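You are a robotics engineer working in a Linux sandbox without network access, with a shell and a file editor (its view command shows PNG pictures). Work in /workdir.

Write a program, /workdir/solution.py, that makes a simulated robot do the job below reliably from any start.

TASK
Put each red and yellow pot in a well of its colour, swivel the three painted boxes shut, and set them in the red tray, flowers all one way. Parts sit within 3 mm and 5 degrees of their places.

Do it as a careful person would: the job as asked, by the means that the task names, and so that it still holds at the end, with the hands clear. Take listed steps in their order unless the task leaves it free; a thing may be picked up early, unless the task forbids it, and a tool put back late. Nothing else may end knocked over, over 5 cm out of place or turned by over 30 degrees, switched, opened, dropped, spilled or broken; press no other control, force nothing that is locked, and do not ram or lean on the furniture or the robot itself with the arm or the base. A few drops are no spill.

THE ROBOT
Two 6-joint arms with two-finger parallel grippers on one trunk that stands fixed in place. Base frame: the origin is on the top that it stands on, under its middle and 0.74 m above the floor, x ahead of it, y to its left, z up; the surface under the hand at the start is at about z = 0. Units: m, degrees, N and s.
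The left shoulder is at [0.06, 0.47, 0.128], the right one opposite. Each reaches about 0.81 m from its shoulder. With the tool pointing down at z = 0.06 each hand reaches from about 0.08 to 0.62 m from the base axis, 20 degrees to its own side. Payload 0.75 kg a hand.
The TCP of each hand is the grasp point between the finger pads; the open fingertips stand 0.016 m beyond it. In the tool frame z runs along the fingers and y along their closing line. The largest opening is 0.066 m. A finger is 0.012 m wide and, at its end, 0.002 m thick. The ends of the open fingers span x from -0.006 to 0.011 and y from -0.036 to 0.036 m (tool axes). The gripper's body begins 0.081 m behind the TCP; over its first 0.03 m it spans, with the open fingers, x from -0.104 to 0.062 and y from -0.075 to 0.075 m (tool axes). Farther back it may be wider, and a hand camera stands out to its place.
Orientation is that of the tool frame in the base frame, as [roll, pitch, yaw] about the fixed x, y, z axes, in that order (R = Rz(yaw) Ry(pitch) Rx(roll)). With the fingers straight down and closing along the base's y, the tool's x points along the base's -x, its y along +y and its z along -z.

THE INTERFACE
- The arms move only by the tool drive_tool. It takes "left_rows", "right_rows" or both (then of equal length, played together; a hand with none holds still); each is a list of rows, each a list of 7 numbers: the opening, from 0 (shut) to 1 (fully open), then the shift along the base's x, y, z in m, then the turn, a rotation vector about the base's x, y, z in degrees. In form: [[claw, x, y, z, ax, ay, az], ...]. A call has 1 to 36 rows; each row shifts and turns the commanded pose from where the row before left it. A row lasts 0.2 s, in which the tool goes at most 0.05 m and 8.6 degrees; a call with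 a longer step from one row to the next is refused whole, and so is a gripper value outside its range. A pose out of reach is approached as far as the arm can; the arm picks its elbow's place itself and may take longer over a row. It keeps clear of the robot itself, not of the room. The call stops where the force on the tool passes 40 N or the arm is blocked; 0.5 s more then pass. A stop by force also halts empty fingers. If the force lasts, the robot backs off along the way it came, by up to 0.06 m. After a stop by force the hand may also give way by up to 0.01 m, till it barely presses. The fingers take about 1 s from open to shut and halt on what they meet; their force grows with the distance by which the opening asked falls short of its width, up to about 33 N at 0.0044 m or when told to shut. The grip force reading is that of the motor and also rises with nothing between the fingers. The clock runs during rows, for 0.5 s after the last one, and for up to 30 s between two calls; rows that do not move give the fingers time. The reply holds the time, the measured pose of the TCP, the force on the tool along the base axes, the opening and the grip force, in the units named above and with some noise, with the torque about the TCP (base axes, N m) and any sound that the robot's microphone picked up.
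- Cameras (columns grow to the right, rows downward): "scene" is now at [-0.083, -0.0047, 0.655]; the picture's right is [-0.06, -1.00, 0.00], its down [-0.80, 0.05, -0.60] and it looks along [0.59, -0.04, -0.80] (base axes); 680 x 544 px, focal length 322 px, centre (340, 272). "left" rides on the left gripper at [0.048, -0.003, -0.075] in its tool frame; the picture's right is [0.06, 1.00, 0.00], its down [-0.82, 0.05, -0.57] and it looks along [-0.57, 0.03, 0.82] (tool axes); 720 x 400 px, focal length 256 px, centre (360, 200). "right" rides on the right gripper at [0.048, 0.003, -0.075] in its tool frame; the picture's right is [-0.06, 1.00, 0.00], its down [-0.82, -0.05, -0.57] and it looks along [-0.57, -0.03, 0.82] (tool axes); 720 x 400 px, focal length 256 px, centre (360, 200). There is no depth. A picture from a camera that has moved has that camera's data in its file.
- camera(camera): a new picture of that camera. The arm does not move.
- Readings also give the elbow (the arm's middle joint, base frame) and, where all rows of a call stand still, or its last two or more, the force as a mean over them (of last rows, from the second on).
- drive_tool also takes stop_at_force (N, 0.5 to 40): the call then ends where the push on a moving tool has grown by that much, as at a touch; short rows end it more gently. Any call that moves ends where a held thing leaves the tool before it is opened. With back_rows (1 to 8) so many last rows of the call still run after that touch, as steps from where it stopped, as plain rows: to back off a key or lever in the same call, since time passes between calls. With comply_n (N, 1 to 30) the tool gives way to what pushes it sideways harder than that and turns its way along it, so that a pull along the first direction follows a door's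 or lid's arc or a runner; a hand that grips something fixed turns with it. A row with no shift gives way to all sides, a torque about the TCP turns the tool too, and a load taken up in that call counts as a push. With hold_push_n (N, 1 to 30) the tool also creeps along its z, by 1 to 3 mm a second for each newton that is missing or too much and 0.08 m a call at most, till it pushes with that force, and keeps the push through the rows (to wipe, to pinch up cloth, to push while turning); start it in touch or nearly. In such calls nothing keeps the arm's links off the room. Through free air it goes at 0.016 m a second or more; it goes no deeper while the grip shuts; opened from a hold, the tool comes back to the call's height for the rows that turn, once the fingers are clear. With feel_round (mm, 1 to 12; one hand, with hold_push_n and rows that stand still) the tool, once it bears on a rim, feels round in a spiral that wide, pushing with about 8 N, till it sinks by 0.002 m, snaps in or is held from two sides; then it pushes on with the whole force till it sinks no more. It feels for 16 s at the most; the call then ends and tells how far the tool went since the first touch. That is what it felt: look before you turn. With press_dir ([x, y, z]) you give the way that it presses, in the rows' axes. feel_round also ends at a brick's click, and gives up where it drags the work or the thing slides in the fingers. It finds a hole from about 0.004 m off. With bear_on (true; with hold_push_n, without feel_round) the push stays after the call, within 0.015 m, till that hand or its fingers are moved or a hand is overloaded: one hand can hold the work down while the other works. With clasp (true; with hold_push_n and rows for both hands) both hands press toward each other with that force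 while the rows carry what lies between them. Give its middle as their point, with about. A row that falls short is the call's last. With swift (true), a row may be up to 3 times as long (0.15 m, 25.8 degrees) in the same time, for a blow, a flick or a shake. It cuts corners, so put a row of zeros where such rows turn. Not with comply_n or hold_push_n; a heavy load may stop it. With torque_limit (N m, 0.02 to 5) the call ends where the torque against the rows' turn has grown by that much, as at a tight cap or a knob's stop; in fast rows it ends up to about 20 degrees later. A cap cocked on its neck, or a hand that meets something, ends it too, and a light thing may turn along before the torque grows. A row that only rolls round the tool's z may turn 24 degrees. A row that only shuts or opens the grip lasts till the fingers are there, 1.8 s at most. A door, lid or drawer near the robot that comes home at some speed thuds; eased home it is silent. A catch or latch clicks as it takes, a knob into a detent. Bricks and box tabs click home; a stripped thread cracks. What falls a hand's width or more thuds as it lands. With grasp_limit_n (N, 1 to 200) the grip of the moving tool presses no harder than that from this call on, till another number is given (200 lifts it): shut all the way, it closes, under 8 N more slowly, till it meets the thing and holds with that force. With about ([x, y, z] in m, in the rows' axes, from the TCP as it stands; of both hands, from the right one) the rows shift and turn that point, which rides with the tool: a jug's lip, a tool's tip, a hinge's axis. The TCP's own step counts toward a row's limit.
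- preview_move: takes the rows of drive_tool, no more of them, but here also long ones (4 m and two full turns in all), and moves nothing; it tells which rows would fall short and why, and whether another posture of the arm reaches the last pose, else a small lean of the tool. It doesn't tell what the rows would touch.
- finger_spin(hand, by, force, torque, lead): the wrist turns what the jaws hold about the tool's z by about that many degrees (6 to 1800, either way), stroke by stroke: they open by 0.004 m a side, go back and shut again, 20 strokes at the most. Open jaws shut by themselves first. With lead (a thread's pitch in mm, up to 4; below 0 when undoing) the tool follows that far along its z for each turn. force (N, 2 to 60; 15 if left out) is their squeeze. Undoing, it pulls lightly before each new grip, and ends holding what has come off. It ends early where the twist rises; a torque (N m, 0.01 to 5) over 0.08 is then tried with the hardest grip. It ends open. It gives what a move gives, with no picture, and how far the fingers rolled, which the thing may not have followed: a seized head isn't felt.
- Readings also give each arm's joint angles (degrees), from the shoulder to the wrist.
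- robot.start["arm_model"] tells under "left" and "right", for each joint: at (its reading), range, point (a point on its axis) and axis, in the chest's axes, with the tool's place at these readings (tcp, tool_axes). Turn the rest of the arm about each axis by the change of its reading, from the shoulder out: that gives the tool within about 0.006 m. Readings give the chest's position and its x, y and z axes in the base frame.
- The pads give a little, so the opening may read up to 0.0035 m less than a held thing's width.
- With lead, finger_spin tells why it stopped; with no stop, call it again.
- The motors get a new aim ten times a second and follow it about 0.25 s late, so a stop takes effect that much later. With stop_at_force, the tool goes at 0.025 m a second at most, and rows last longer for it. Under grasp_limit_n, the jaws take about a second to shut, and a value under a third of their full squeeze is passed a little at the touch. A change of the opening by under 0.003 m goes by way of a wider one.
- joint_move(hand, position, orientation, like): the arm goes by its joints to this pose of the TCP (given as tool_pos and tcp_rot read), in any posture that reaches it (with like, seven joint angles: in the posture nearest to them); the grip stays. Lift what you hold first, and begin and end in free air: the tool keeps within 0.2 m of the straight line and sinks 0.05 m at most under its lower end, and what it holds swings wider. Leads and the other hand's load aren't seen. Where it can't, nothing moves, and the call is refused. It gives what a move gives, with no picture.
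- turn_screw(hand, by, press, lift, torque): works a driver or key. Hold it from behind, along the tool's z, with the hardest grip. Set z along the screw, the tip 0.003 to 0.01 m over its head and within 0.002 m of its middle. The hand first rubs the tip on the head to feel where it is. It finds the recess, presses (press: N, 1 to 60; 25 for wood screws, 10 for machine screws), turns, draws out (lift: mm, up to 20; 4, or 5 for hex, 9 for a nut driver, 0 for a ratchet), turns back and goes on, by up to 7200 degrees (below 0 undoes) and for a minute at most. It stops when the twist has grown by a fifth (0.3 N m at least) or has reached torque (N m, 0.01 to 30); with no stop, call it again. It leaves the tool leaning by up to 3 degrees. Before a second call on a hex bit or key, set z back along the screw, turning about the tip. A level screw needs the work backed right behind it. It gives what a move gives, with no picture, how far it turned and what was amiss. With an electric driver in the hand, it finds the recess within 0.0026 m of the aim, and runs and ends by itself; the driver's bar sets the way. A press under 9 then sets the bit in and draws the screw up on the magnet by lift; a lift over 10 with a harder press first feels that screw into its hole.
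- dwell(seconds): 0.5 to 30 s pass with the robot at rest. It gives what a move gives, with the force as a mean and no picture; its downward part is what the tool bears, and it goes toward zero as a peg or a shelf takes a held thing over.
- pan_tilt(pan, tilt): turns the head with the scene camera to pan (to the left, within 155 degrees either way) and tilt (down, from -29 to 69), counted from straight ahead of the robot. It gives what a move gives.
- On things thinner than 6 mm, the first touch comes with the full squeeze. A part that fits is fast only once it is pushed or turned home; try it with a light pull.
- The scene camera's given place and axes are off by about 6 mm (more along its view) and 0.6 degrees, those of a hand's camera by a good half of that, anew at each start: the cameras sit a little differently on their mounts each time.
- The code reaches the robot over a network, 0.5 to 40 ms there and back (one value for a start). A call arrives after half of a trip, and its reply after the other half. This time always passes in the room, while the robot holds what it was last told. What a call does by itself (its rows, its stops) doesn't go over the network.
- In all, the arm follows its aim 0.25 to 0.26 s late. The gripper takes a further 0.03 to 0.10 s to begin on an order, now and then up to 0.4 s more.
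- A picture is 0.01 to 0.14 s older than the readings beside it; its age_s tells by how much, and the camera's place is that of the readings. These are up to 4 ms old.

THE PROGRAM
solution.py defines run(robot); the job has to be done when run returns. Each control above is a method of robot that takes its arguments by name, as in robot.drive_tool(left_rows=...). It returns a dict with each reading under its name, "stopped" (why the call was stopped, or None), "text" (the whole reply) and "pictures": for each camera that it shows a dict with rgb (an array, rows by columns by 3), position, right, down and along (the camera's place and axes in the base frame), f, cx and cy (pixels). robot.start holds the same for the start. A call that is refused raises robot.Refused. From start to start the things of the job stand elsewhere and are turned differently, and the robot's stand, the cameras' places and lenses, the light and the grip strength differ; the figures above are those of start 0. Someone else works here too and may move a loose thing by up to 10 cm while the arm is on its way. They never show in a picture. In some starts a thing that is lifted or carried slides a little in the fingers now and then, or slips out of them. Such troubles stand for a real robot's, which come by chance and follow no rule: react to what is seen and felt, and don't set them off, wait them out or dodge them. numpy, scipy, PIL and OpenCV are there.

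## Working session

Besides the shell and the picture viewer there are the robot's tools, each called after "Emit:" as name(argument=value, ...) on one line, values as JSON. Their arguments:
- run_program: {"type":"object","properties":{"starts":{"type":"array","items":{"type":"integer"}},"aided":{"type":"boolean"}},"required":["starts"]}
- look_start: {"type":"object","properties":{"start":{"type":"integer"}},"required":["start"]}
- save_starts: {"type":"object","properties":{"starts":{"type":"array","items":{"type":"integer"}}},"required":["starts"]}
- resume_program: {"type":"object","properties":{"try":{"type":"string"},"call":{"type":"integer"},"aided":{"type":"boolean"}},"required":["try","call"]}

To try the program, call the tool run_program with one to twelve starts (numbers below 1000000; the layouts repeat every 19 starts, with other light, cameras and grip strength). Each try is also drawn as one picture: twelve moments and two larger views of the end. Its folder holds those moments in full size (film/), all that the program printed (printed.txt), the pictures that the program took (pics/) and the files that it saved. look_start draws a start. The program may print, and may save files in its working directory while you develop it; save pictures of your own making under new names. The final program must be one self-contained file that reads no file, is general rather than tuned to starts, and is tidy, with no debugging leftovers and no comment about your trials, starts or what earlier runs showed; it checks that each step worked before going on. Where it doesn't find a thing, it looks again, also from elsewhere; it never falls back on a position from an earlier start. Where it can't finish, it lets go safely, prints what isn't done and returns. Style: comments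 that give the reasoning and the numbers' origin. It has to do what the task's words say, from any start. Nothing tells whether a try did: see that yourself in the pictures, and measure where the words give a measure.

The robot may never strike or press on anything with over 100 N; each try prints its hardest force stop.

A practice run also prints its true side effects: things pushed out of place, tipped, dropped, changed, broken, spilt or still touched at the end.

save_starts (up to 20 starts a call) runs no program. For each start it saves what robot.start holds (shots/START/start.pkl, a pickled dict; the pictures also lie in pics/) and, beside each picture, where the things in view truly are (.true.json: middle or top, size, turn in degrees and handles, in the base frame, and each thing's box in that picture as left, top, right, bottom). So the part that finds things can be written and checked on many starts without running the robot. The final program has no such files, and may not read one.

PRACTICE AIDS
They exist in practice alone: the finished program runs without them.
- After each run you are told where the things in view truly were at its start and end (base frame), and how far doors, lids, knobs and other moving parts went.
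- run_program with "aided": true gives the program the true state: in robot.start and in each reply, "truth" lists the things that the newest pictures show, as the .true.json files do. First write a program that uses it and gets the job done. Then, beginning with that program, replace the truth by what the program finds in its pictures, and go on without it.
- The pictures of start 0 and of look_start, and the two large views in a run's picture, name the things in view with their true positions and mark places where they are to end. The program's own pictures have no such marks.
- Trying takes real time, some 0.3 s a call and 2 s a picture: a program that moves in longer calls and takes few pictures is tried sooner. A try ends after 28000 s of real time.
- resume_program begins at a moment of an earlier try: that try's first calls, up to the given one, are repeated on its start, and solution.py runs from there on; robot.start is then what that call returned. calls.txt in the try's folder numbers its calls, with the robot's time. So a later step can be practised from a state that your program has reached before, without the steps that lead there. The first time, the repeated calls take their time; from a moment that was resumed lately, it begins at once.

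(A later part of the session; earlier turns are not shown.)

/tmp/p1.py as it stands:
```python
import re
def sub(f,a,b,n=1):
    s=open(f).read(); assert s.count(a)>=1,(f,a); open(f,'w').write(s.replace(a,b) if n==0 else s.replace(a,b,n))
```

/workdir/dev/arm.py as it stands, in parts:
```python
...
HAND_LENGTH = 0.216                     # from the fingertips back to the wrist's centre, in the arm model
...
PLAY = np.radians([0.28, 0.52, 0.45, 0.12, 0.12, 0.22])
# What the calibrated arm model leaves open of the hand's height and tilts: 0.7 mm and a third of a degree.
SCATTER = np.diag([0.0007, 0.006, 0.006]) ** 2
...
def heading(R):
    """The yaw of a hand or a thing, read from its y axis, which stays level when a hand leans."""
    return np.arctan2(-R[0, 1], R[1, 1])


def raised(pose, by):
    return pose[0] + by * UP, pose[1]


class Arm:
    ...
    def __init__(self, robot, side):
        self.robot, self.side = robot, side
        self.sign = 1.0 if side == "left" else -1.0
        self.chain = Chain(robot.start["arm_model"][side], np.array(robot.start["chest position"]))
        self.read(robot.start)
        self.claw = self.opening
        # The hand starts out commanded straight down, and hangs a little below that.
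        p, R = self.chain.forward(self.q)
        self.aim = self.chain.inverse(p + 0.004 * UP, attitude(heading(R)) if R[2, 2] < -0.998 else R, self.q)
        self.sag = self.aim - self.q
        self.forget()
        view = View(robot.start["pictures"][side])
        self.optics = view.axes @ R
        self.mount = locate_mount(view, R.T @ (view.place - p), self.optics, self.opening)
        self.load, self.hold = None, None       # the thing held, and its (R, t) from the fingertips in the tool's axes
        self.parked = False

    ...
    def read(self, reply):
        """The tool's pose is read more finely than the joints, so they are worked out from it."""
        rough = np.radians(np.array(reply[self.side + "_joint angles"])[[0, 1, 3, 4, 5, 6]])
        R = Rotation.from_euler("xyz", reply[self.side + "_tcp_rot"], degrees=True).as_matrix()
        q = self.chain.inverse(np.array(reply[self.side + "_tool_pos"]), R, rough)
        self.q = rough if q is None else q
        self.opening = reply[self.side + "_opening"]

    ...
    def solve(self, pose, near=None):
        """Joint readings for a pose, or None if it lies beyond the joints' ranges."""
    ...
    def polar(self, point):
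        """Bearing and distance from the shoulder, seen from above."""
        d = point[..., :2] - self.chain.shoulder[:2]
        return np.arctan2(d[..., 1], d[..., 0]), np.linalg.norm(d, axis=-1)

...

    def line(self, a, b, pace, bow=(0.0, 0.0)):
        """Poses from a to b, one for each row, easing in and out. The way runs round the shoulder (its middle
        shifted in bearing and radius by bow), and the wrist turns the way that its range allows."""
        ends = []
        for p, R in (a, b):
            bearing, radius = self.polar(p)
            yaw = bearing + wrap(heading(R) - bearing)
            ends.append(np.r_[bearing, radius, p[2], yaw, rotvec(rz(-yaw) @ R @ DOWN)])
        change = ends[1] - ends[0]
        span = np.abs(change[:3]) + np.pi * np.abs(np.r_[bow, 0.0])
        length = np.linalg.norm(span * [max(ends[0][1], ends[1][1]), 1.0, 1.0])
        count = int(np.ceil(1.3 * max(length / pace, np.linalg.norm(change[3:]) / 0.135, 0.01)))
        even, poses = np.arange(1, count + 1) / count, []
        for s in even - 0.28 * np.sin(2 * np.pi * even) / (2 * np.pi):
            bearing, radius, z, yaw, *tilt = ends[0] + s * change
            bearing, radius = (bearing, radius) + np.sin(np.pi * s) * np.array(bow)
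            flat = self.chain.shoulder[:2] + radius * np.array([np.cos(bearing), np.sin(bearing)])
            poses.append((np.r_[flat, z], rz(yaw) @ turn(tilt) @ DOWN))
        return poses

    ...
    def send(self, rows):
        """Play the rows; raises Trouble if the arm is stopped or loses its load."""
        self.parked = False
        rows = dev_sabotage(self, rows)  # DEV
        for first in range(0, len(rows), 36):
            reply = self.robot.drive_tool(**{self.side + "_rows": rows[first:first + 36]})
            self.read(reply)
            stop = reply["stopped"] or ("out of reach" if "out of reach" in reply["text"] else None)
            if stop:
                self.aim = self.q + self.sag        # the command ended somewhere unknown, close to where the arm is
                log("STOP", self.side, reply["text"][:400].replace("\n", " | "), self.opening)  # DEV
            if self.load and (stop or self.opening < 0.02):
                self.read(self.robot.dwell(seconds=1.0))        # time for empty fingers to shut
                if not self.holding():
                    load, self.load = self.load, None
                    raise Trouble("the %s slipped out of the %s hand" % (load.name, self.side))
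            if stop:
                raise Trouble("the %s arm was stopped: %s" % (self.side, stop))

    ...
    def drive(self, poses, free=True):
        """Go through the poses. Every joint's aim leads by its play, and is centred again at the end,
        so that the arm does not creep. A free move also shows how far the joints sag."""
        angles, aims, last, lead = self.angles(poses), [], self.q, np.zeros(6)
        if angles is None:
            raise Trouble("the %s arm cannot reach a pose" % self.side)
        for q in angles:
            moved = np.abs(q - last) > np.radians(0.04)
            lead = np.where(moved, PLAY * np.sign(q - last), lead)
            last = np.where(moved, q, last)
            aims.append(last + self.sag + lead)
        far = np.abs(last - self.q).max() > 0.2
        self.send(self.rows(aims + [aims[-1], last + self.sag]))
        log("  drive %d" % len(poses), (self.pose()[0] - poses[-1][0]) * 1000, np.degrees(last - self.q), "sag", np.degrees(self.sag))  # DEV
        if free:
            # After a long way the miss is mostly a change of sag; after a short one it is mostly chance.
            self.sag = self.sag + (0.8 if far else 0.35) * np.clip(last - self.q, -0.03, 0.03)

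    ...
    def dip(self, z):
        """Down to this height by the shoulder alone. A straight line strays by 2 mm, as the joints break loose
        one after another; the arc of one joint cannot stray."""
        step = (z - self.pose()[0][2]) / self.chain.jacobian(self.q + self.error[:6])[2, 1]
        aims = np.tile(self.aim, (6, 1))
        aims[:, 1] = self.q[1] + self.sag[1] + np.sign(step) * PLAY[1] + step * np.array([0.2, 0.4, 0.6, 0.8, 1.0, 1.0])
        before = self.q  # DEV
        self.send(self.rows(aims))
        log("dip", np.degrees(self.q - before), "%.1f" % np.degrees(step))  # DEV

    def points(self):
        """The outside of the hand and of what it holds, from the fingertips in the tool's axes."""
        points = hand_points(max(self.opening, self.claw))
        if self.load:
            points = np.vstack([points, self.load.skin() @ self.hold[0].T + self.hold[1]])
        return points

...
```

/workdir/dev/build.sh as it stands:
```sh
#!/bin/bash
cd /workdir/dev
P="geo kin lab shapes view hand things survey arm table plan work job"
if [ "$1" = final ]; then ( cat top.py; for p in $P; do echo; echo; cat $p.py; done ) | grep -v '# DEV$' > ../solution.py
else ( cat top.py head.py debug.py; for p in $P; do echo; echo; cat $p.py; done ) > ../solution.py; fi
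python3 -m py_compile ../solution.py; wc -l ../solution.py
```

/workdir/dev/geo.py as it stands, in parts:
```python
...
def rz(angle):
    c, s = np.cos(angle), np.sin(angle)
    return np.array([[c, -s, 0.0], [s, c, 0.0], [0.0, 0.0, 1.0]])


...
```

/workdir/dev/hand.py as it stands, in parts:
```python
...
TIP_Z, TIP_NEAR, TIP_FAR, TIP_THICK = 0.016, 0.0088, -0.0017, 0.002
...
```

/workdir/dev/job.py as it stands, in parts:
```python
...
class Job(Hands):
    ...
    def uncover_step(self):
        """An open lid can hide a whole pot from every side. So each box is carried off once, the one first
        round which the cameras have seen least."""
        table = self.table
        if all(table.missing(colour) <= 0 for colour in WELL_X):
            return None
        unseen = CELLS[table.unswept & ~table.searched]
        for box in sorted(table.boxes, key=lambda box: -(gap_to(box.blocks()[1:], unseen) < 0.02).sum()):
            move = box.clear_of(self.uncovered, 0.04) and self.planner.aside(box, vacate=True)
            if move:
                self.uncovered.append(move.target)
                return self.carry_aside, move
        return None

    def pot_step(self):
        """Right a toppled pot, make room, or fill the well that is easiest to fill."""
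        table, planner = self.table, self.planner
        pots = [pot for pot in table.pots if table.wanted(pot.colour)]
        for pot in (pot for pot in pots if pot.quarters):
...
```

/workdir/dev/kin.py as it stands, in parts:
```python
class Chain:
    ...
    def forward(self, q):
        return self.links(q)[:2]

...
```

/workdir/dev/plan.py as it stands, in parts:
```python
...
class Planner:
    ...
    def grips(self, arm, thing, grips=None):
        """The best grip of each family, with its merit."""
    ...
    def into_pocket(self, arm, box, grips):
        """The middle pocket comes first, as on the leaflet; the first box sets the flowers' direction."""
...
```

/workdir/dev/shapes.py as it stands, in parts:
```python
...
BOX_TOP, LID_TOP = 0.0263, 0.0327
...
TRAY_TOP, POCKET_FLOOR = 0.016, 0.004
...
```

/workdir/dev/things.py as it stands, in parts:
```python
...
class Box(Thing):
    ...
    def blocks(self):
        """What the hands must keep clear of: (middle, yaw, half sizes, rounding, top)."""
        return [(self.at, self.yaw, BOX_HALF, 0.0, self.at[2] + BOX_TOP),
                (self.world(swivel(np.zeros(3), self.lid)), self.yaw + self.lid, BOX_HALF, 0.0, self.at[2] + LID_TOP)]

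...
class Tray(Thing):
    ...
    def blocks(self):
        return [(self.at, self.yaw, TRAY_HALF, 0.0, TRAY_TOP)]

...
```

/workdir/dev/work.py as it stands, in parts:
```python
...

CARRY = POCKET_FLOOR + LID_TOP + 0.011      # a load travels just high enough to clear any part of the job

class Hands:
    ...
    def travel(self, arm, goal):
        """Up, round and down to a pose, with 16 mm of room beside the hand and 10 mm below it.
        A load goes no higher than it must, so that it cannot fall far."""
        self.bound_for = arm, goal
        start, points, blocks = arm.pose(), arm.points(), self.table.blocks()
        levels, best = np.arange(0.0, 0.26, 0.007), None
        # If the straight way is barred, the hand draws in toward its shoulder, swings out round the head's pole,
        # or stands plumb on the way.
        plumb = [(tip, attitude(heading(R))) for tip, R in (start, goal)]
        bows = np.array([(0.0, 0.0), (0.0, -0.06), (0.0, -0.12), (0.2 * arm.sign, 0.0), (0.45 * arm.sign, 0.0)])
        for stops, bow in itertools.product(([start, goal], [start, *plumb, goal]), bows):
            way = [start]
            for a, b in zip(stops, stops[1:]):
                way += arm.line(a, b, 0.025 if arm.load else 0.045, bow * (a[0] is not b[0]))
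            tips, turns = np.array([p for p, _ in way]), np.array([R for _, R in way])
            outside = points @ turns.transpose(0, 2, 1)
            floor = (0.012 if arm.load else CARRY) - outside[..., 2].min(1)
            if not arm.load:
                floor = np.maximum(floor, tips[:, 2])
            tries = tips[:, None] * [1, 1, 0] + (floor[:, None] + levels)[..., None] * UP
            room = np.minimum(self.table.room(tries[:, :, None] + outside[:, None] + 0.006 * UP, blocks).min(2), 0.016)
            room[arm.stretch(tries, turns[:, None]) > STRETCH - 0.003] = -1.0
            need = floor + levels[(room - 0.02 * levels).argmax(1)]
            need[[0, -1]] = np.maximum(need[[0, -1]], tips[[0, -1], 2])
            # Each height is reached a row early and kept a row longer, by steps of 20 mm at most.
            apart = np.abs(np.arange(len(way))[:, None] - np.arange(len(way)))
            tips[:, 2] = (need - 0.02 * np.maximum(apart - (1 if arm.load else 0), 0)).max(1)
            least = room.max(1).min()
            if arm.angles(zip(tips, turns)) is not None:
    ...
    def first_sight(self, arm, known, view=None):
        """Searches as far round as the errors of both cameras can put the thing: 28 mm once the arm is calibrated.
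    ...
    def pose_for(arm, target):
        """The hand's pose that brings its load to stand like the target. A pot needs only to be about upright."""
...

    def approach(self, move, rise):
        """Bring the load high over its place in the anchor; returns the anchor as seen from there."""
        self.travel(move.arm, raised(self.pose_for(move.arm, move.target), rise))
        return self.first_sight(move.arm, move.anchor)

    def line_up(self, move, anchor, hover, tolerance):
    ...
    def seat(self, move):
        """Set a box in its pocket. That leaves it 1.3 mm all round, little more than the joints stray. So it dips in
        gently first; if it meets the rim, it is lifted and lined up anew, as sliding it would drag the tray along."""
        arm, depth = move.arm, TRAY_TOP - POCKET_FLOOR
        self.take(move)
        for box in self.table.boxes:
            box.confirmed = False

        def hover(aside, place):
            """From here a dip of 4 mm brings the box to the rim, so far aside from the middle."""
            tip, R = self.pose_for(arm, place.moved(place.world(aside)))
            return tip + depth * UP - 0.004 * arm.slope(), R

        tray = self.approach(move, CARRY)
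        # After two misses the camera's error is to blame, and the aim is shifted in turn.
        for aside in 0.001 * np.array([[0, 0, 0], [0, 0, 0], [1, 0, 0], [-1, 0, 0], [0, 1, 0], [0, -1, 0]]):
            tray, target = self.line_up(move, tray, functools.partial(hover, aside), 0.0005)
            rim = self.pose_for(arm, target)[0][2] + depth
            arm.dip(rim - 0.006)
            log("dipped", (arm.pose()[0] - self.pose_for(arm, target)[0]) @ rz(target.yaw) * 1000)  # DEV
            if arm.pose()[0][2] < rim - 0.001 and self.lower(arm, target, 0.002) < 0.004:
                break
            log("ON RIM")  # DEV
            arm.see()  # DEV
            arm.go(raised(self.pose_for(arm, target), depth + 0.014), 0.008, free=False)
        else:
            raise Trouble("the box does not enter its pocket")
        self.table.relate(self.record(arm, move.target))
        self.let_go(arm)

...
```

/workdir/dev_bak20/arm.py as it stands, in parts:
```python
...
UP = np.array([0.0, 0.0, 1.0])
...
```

```bash
cd /workdir; cp -r dev dev_bak23; cd dev; cat > /tmp/e1.py <<'EOF'
exec(open('/tmp/p1.py').read())
sub('arm.py','''# What the calibrated arm model leaves''','''# Gravity bends the joints by so much for each metre that the wrist stands out from the shoulder, likewise.
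DROOP = np.radians([0.0, 2.9, 0.7, 0.0, -0.8, 0.0])
# What the calibrated arm model leaves''')
sub('arm.py','''        self.sag = self.aim - self.q
''','''        self.sag = self.aim - self.q + self.droop(self.q)       # how far the joints rest from their aim, droop aside
''')
sub('arm.py','''    def line(self, a, b, pace''','''    def droop(self, q):
        p, R = self.chain.forward(q)
        return DROOP * self.polar(p + (TIP_Z - HAND_LENGTH) * R[:, 2])[1]

    def aim_for(self, q):
        """The aim under which the joints come to rest at q."""
        return q + self.sag - self.droop(q)

    def line(self, a, b, pace''')
sub('arm.py','''self.aim = self.q + self.sag        # the''','''self.aim = self.aim_for(self.q)     # the''')
sub('arm.py','aims.append(last + self.sag + lead)','aims.append(self.aim_for(last) + lead)')
sub('arm.py','aims + [aims[-1], last + self.sag]','aims + [aims[-1], aims[-1] - lead]')
sub('arm.py','''        aims[:, 1] = self.q[1] + self.sag[1] + np.sign(step) * PLAY[1] + step * np.array([0.2, 0.4, 0.6, 0.8, 1.0, 1.0])
''','''        aims[:, 1] = self.aim_for(self.q)[1] + np.sign(step) * PLAY[1] + step * np.array([0.2, 0.4, 0.6, 0.8, 1.0, 1.0])
''')
sub('work.py','''CARRY = POCKET_FLOOR + LID_TOP + 0.011 ''','''CARRY = POCKET_FLOOR + LID_TOP + 0.013 ''')
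sub('work.py','''with 16 mm of room beside the hand and 10 mm below it.''','''with 16 mm of room beside the hand and 12 mm below it.''')
sub('work.py','''outside[:, None] + 0.006 * UP, blocks)''','''outside[:, None] + 0.004 * UP, blocks)''')
sub('work.py','''floor = (0.012 if arm.load else CARRY)''','''floor = (0.013 if arm.load else CARRY)''')
sub('work.py','''    def approach(self, move, rise):
        """Bring the load high over its place in the anchor; returns the anchor as seen from there."""
        self.travel(move.arm, raised(self.pose_for(move.arm, move.target), rise))
        return self.first_sight(move.arm, move.anchor)
''','''    def approach(self, move, rise, back=0.0):
        """Bring the load high over its place in the anchor, and as much of the way back toward the camera's side
        as there is room for. Returns the anchor as seen from there."""
        arm = move.arm
        tip, R = raised(self.pose_for(arm, move.target), rise)
        for share in (1.0, 0.5, 0.0):
            goal = tip - share * back * rz(heading(R))[:, 0], R
            room = self.table.room(goal[0] + arm.points() @ R.T, self.table.blocks()).min()
            if room > 0.01 and arm.solve(goal) is not None:
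                break
        self.travel(arm, goal)
        return self.first_sight(arm, move.anchor)
''')
sub('work.py','''        tray = self.approach(move, CARRY)
''','''        # The picture ends about under the camera, and 50 mm farther ahead for each radian of lean.
        # The hand stands back until the tray's near end is 12 mm inside it.
        ahead = move.grip.point[0] * np.cos(move.grip.yaw) + 0.05 * move.grip.lean
        tray = self.approach(move, CARRY, max(0.026 + ahead, 0.0))
''')
sub('job.py','''        if move:
            return self.seat, move
        for box in boxes:
            move = planner.aside(box, lambda arm, place: place is None or planner.into_pocket(
                arm, place, planner.grips(arm, place)))
            if move:
                return self.carry_aside, move
        return None
''','''
        def seats(least, arm, place):
            there = place and planner.into_pocket(arm, place, planner.grips(arm, place))
            return place is None or (there and there.merit > least)

        # A move at the end of an arm's reach is the last resort. The new place has to promise clearly more
        # than is asked of it afterwards, or the box would be carried to and fro.
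        for least in (0.3, -np.inf):
            if move and move.merit > least:
                return self.seat, move
            for box in boxes:
                aside = planner.aside(box, functools.partial(seats, least + 0.4))
                if aside:
                    return self.carry_aside, aside
        return None
''')
EOF
python3 /tmp/e1.py; ./build.sh; grep -n "sag" arm.py work.py job.py | grep -v DEV | cut -c1-150; (OMP_NUM_THREADS=1 timeout 560 python3 t_moved.py 0 4 > /tmp/m0.txt 2>&1 &) ; OMP_NUM_THREADS=1 timeout 560 python3 t_moved.py 1 4 > /tmp/m1.txt 2>&1; sleep 15; cat /tmp/m?.txt | awk '{print $1, $(NF-2), $(NF-1), $NF}' | tr '\n' ';'
```

```text
2348 ../solution.py
arm.py:48:        self.sag = self.aim - self.q + self.droop(self.q)       # how far the joints rest from their aim, droop aside
arm.py:116:        return q + self.sag - self.droop(q)
arm.py:179:        so that the arm does not creep. A free move also shows how far the joints sag."""
arm.py:192:            # After a long way the miss is mostly a change of sag; after a short one it is mostly chance.
arm.py:193:            self.sag = self.sag + (0.8 if far else 0.35) * np.clip(last - self.q, -0.03, 0.03)
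0 fff!ff!f!sssTT!BT 0.89 7s;0 fff!ff!f!sssTT!BT 0.89 12s;0 fff!ff!f!sssTT!BT 0.89 17s;0 fff!ff!f!sssTT!B!T 0.89 22s;2 ffff!f!f!sssTTT 1.02 26s;2 fff!ff!f!ssBsTTT 1.02 30s;2 fffff!f!ssBsTTT 1.02 33s;2 ffff!f!f!sssTTT 1.02 36s;4 ffff!fsssTTBT 1.02 44s;4 ffff!fsBssTTBT 0.86 50s;4 fffff!sssTTBT 1.00 55s;4 ffff!fsssTTBT 1.03 61s;6 fff!f!f!p!f!sBssTTT 0.53 66s;6 fff!f!f!p!f!ssBsTTT 0.53 70s;6 fff!f!f!p!f!ssBsTTT 0.53 73s;6 fff!f!f!p!f!ssBsTTT 0.53 76s;8 fffff!sssTTT! 0.96 80s;8 ff!fff!sssTTT! 0.64 83s;8 fffff!sssTTT! 0.95 85s;8 fffff!sssTTT! 0.64 88s;10 ffff!f!f!ssBsTTT 0.99 93s;10 ffff!f!f!sBssTTT 0.99 95s;10 fffff!f!sBssTTT 0.99 99s;10 ffff!f!f!sBssTTT 0.99 102s;12 f!ff!f!f!f!ssB!sTTBT 0.77 120s;12 f!ff!f!f!f!sBsB!sTTT 0.77 123s;12 f!ff!f!f!f!ssB!sTTT 0.77 125s;12 f!ff!f!f!f!ssB!sTTT 0.77 128s;14 fffffpfsssTTT! 0.56 133s;14 fffffpfsssTTT! 0.56 137s;14 fffffpfsssTTT! 0.56 140s;14 fffff!pf!ssB!sTTT! 0.56 144s;16 ff!ffff!sBsBsTTT! 0.94 150s;16 ff!ffff!sBsBsTTB!T 0.76 158s;16 ff!ffff!ssBsTTT! 0.94 163s;16 ff!ffff!sBsBsTTT! 0.94 167s;18 ffff!f!pfssBsTTT 1.03 173s;18 ffff!f!pfssBsTTT 1.03 177s;18 ffff!f!pfssBsTTT 1.03 180s;18 ffff!f!f!ssBsTTT 1.03 183s;1 fffff!f!ssBsTTBT 1.02 8s;1 fffff!f!BssBsTTBT 1.02 16s;1 fffff!f!ssBsTTBT 1.02 21s;1 fffff!f!sBsBsTTBT 1.02 28s;3 ff!ff!f!f!ssBsTTT! 0.88 33s;3 ff!ff!f!f!ssBsTTT! 0.88 36s;3 ff!ff!f!f!sssTTT! 0.88 39s;3 ff!ff!f!f!sssTTT 1.02 42s;5 ffff!f!pfsssTTBT 0.98 49s;5 fff!f!f!pfssBsTTBT 0.98 55s;5 ffff!f!pfssBsTTBT 0.98 61s;5 ffff!f!pfsssTTBT 0.98 67s;7 ffff!f!f!sssTTT 0.98 71s;7 fff!ff!f!sssTTT 0.98 74s;7 fff!ff!f!sssTTT 0.98 76s;7 fff!ff!f!sssTTT 0.97 78s;9 ff!f!f!f!sBsB!sTTB!T 1.03 85s;9 ff!f!f!f!sBsB!sTTBT 0.94 90s;9 ff!f!f!f!sBsB!sTTT! 0.61 93s;9 ff!f!f!f!sBsB!sTTT! 0.61 95s;11 fffff!f!ssBsTTT! 0.78 101s;11 ffff!ff!ssBsT!TB!T 0.65 107s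;11 ffff!ff!ssBsTTT! 0.77 111s;11 fffff!f!ssBsTTT! 0.78 115s;13 ffff!f!p!fssBsTTT 1.04 121s;13 ffff!f!p!fssBsTT!B!T 0.83 127s;13 ffff!p!fp!fssBsTTT 0.58 131s;13 fff!f!f!p!fssBsTTT 1.04 134s;15 ffffff!ssBsTTT! 0.49 139s;15 ffffff!sBsBsTTT! 0.49 143s;15 ffffff!ssB!sTTT! 0.56 147s;15 ffffff!sssTTT! 0.49 150s;17 ffff!fBpfssBsTTT 1.00 161s;17 fffff!f!ssBsTTT 0.90 165s;17 ffff!f!f!ssB!sTTT 1.00 168s;17 ffff!f!f!ssBsTTT 0.90 172s;
```

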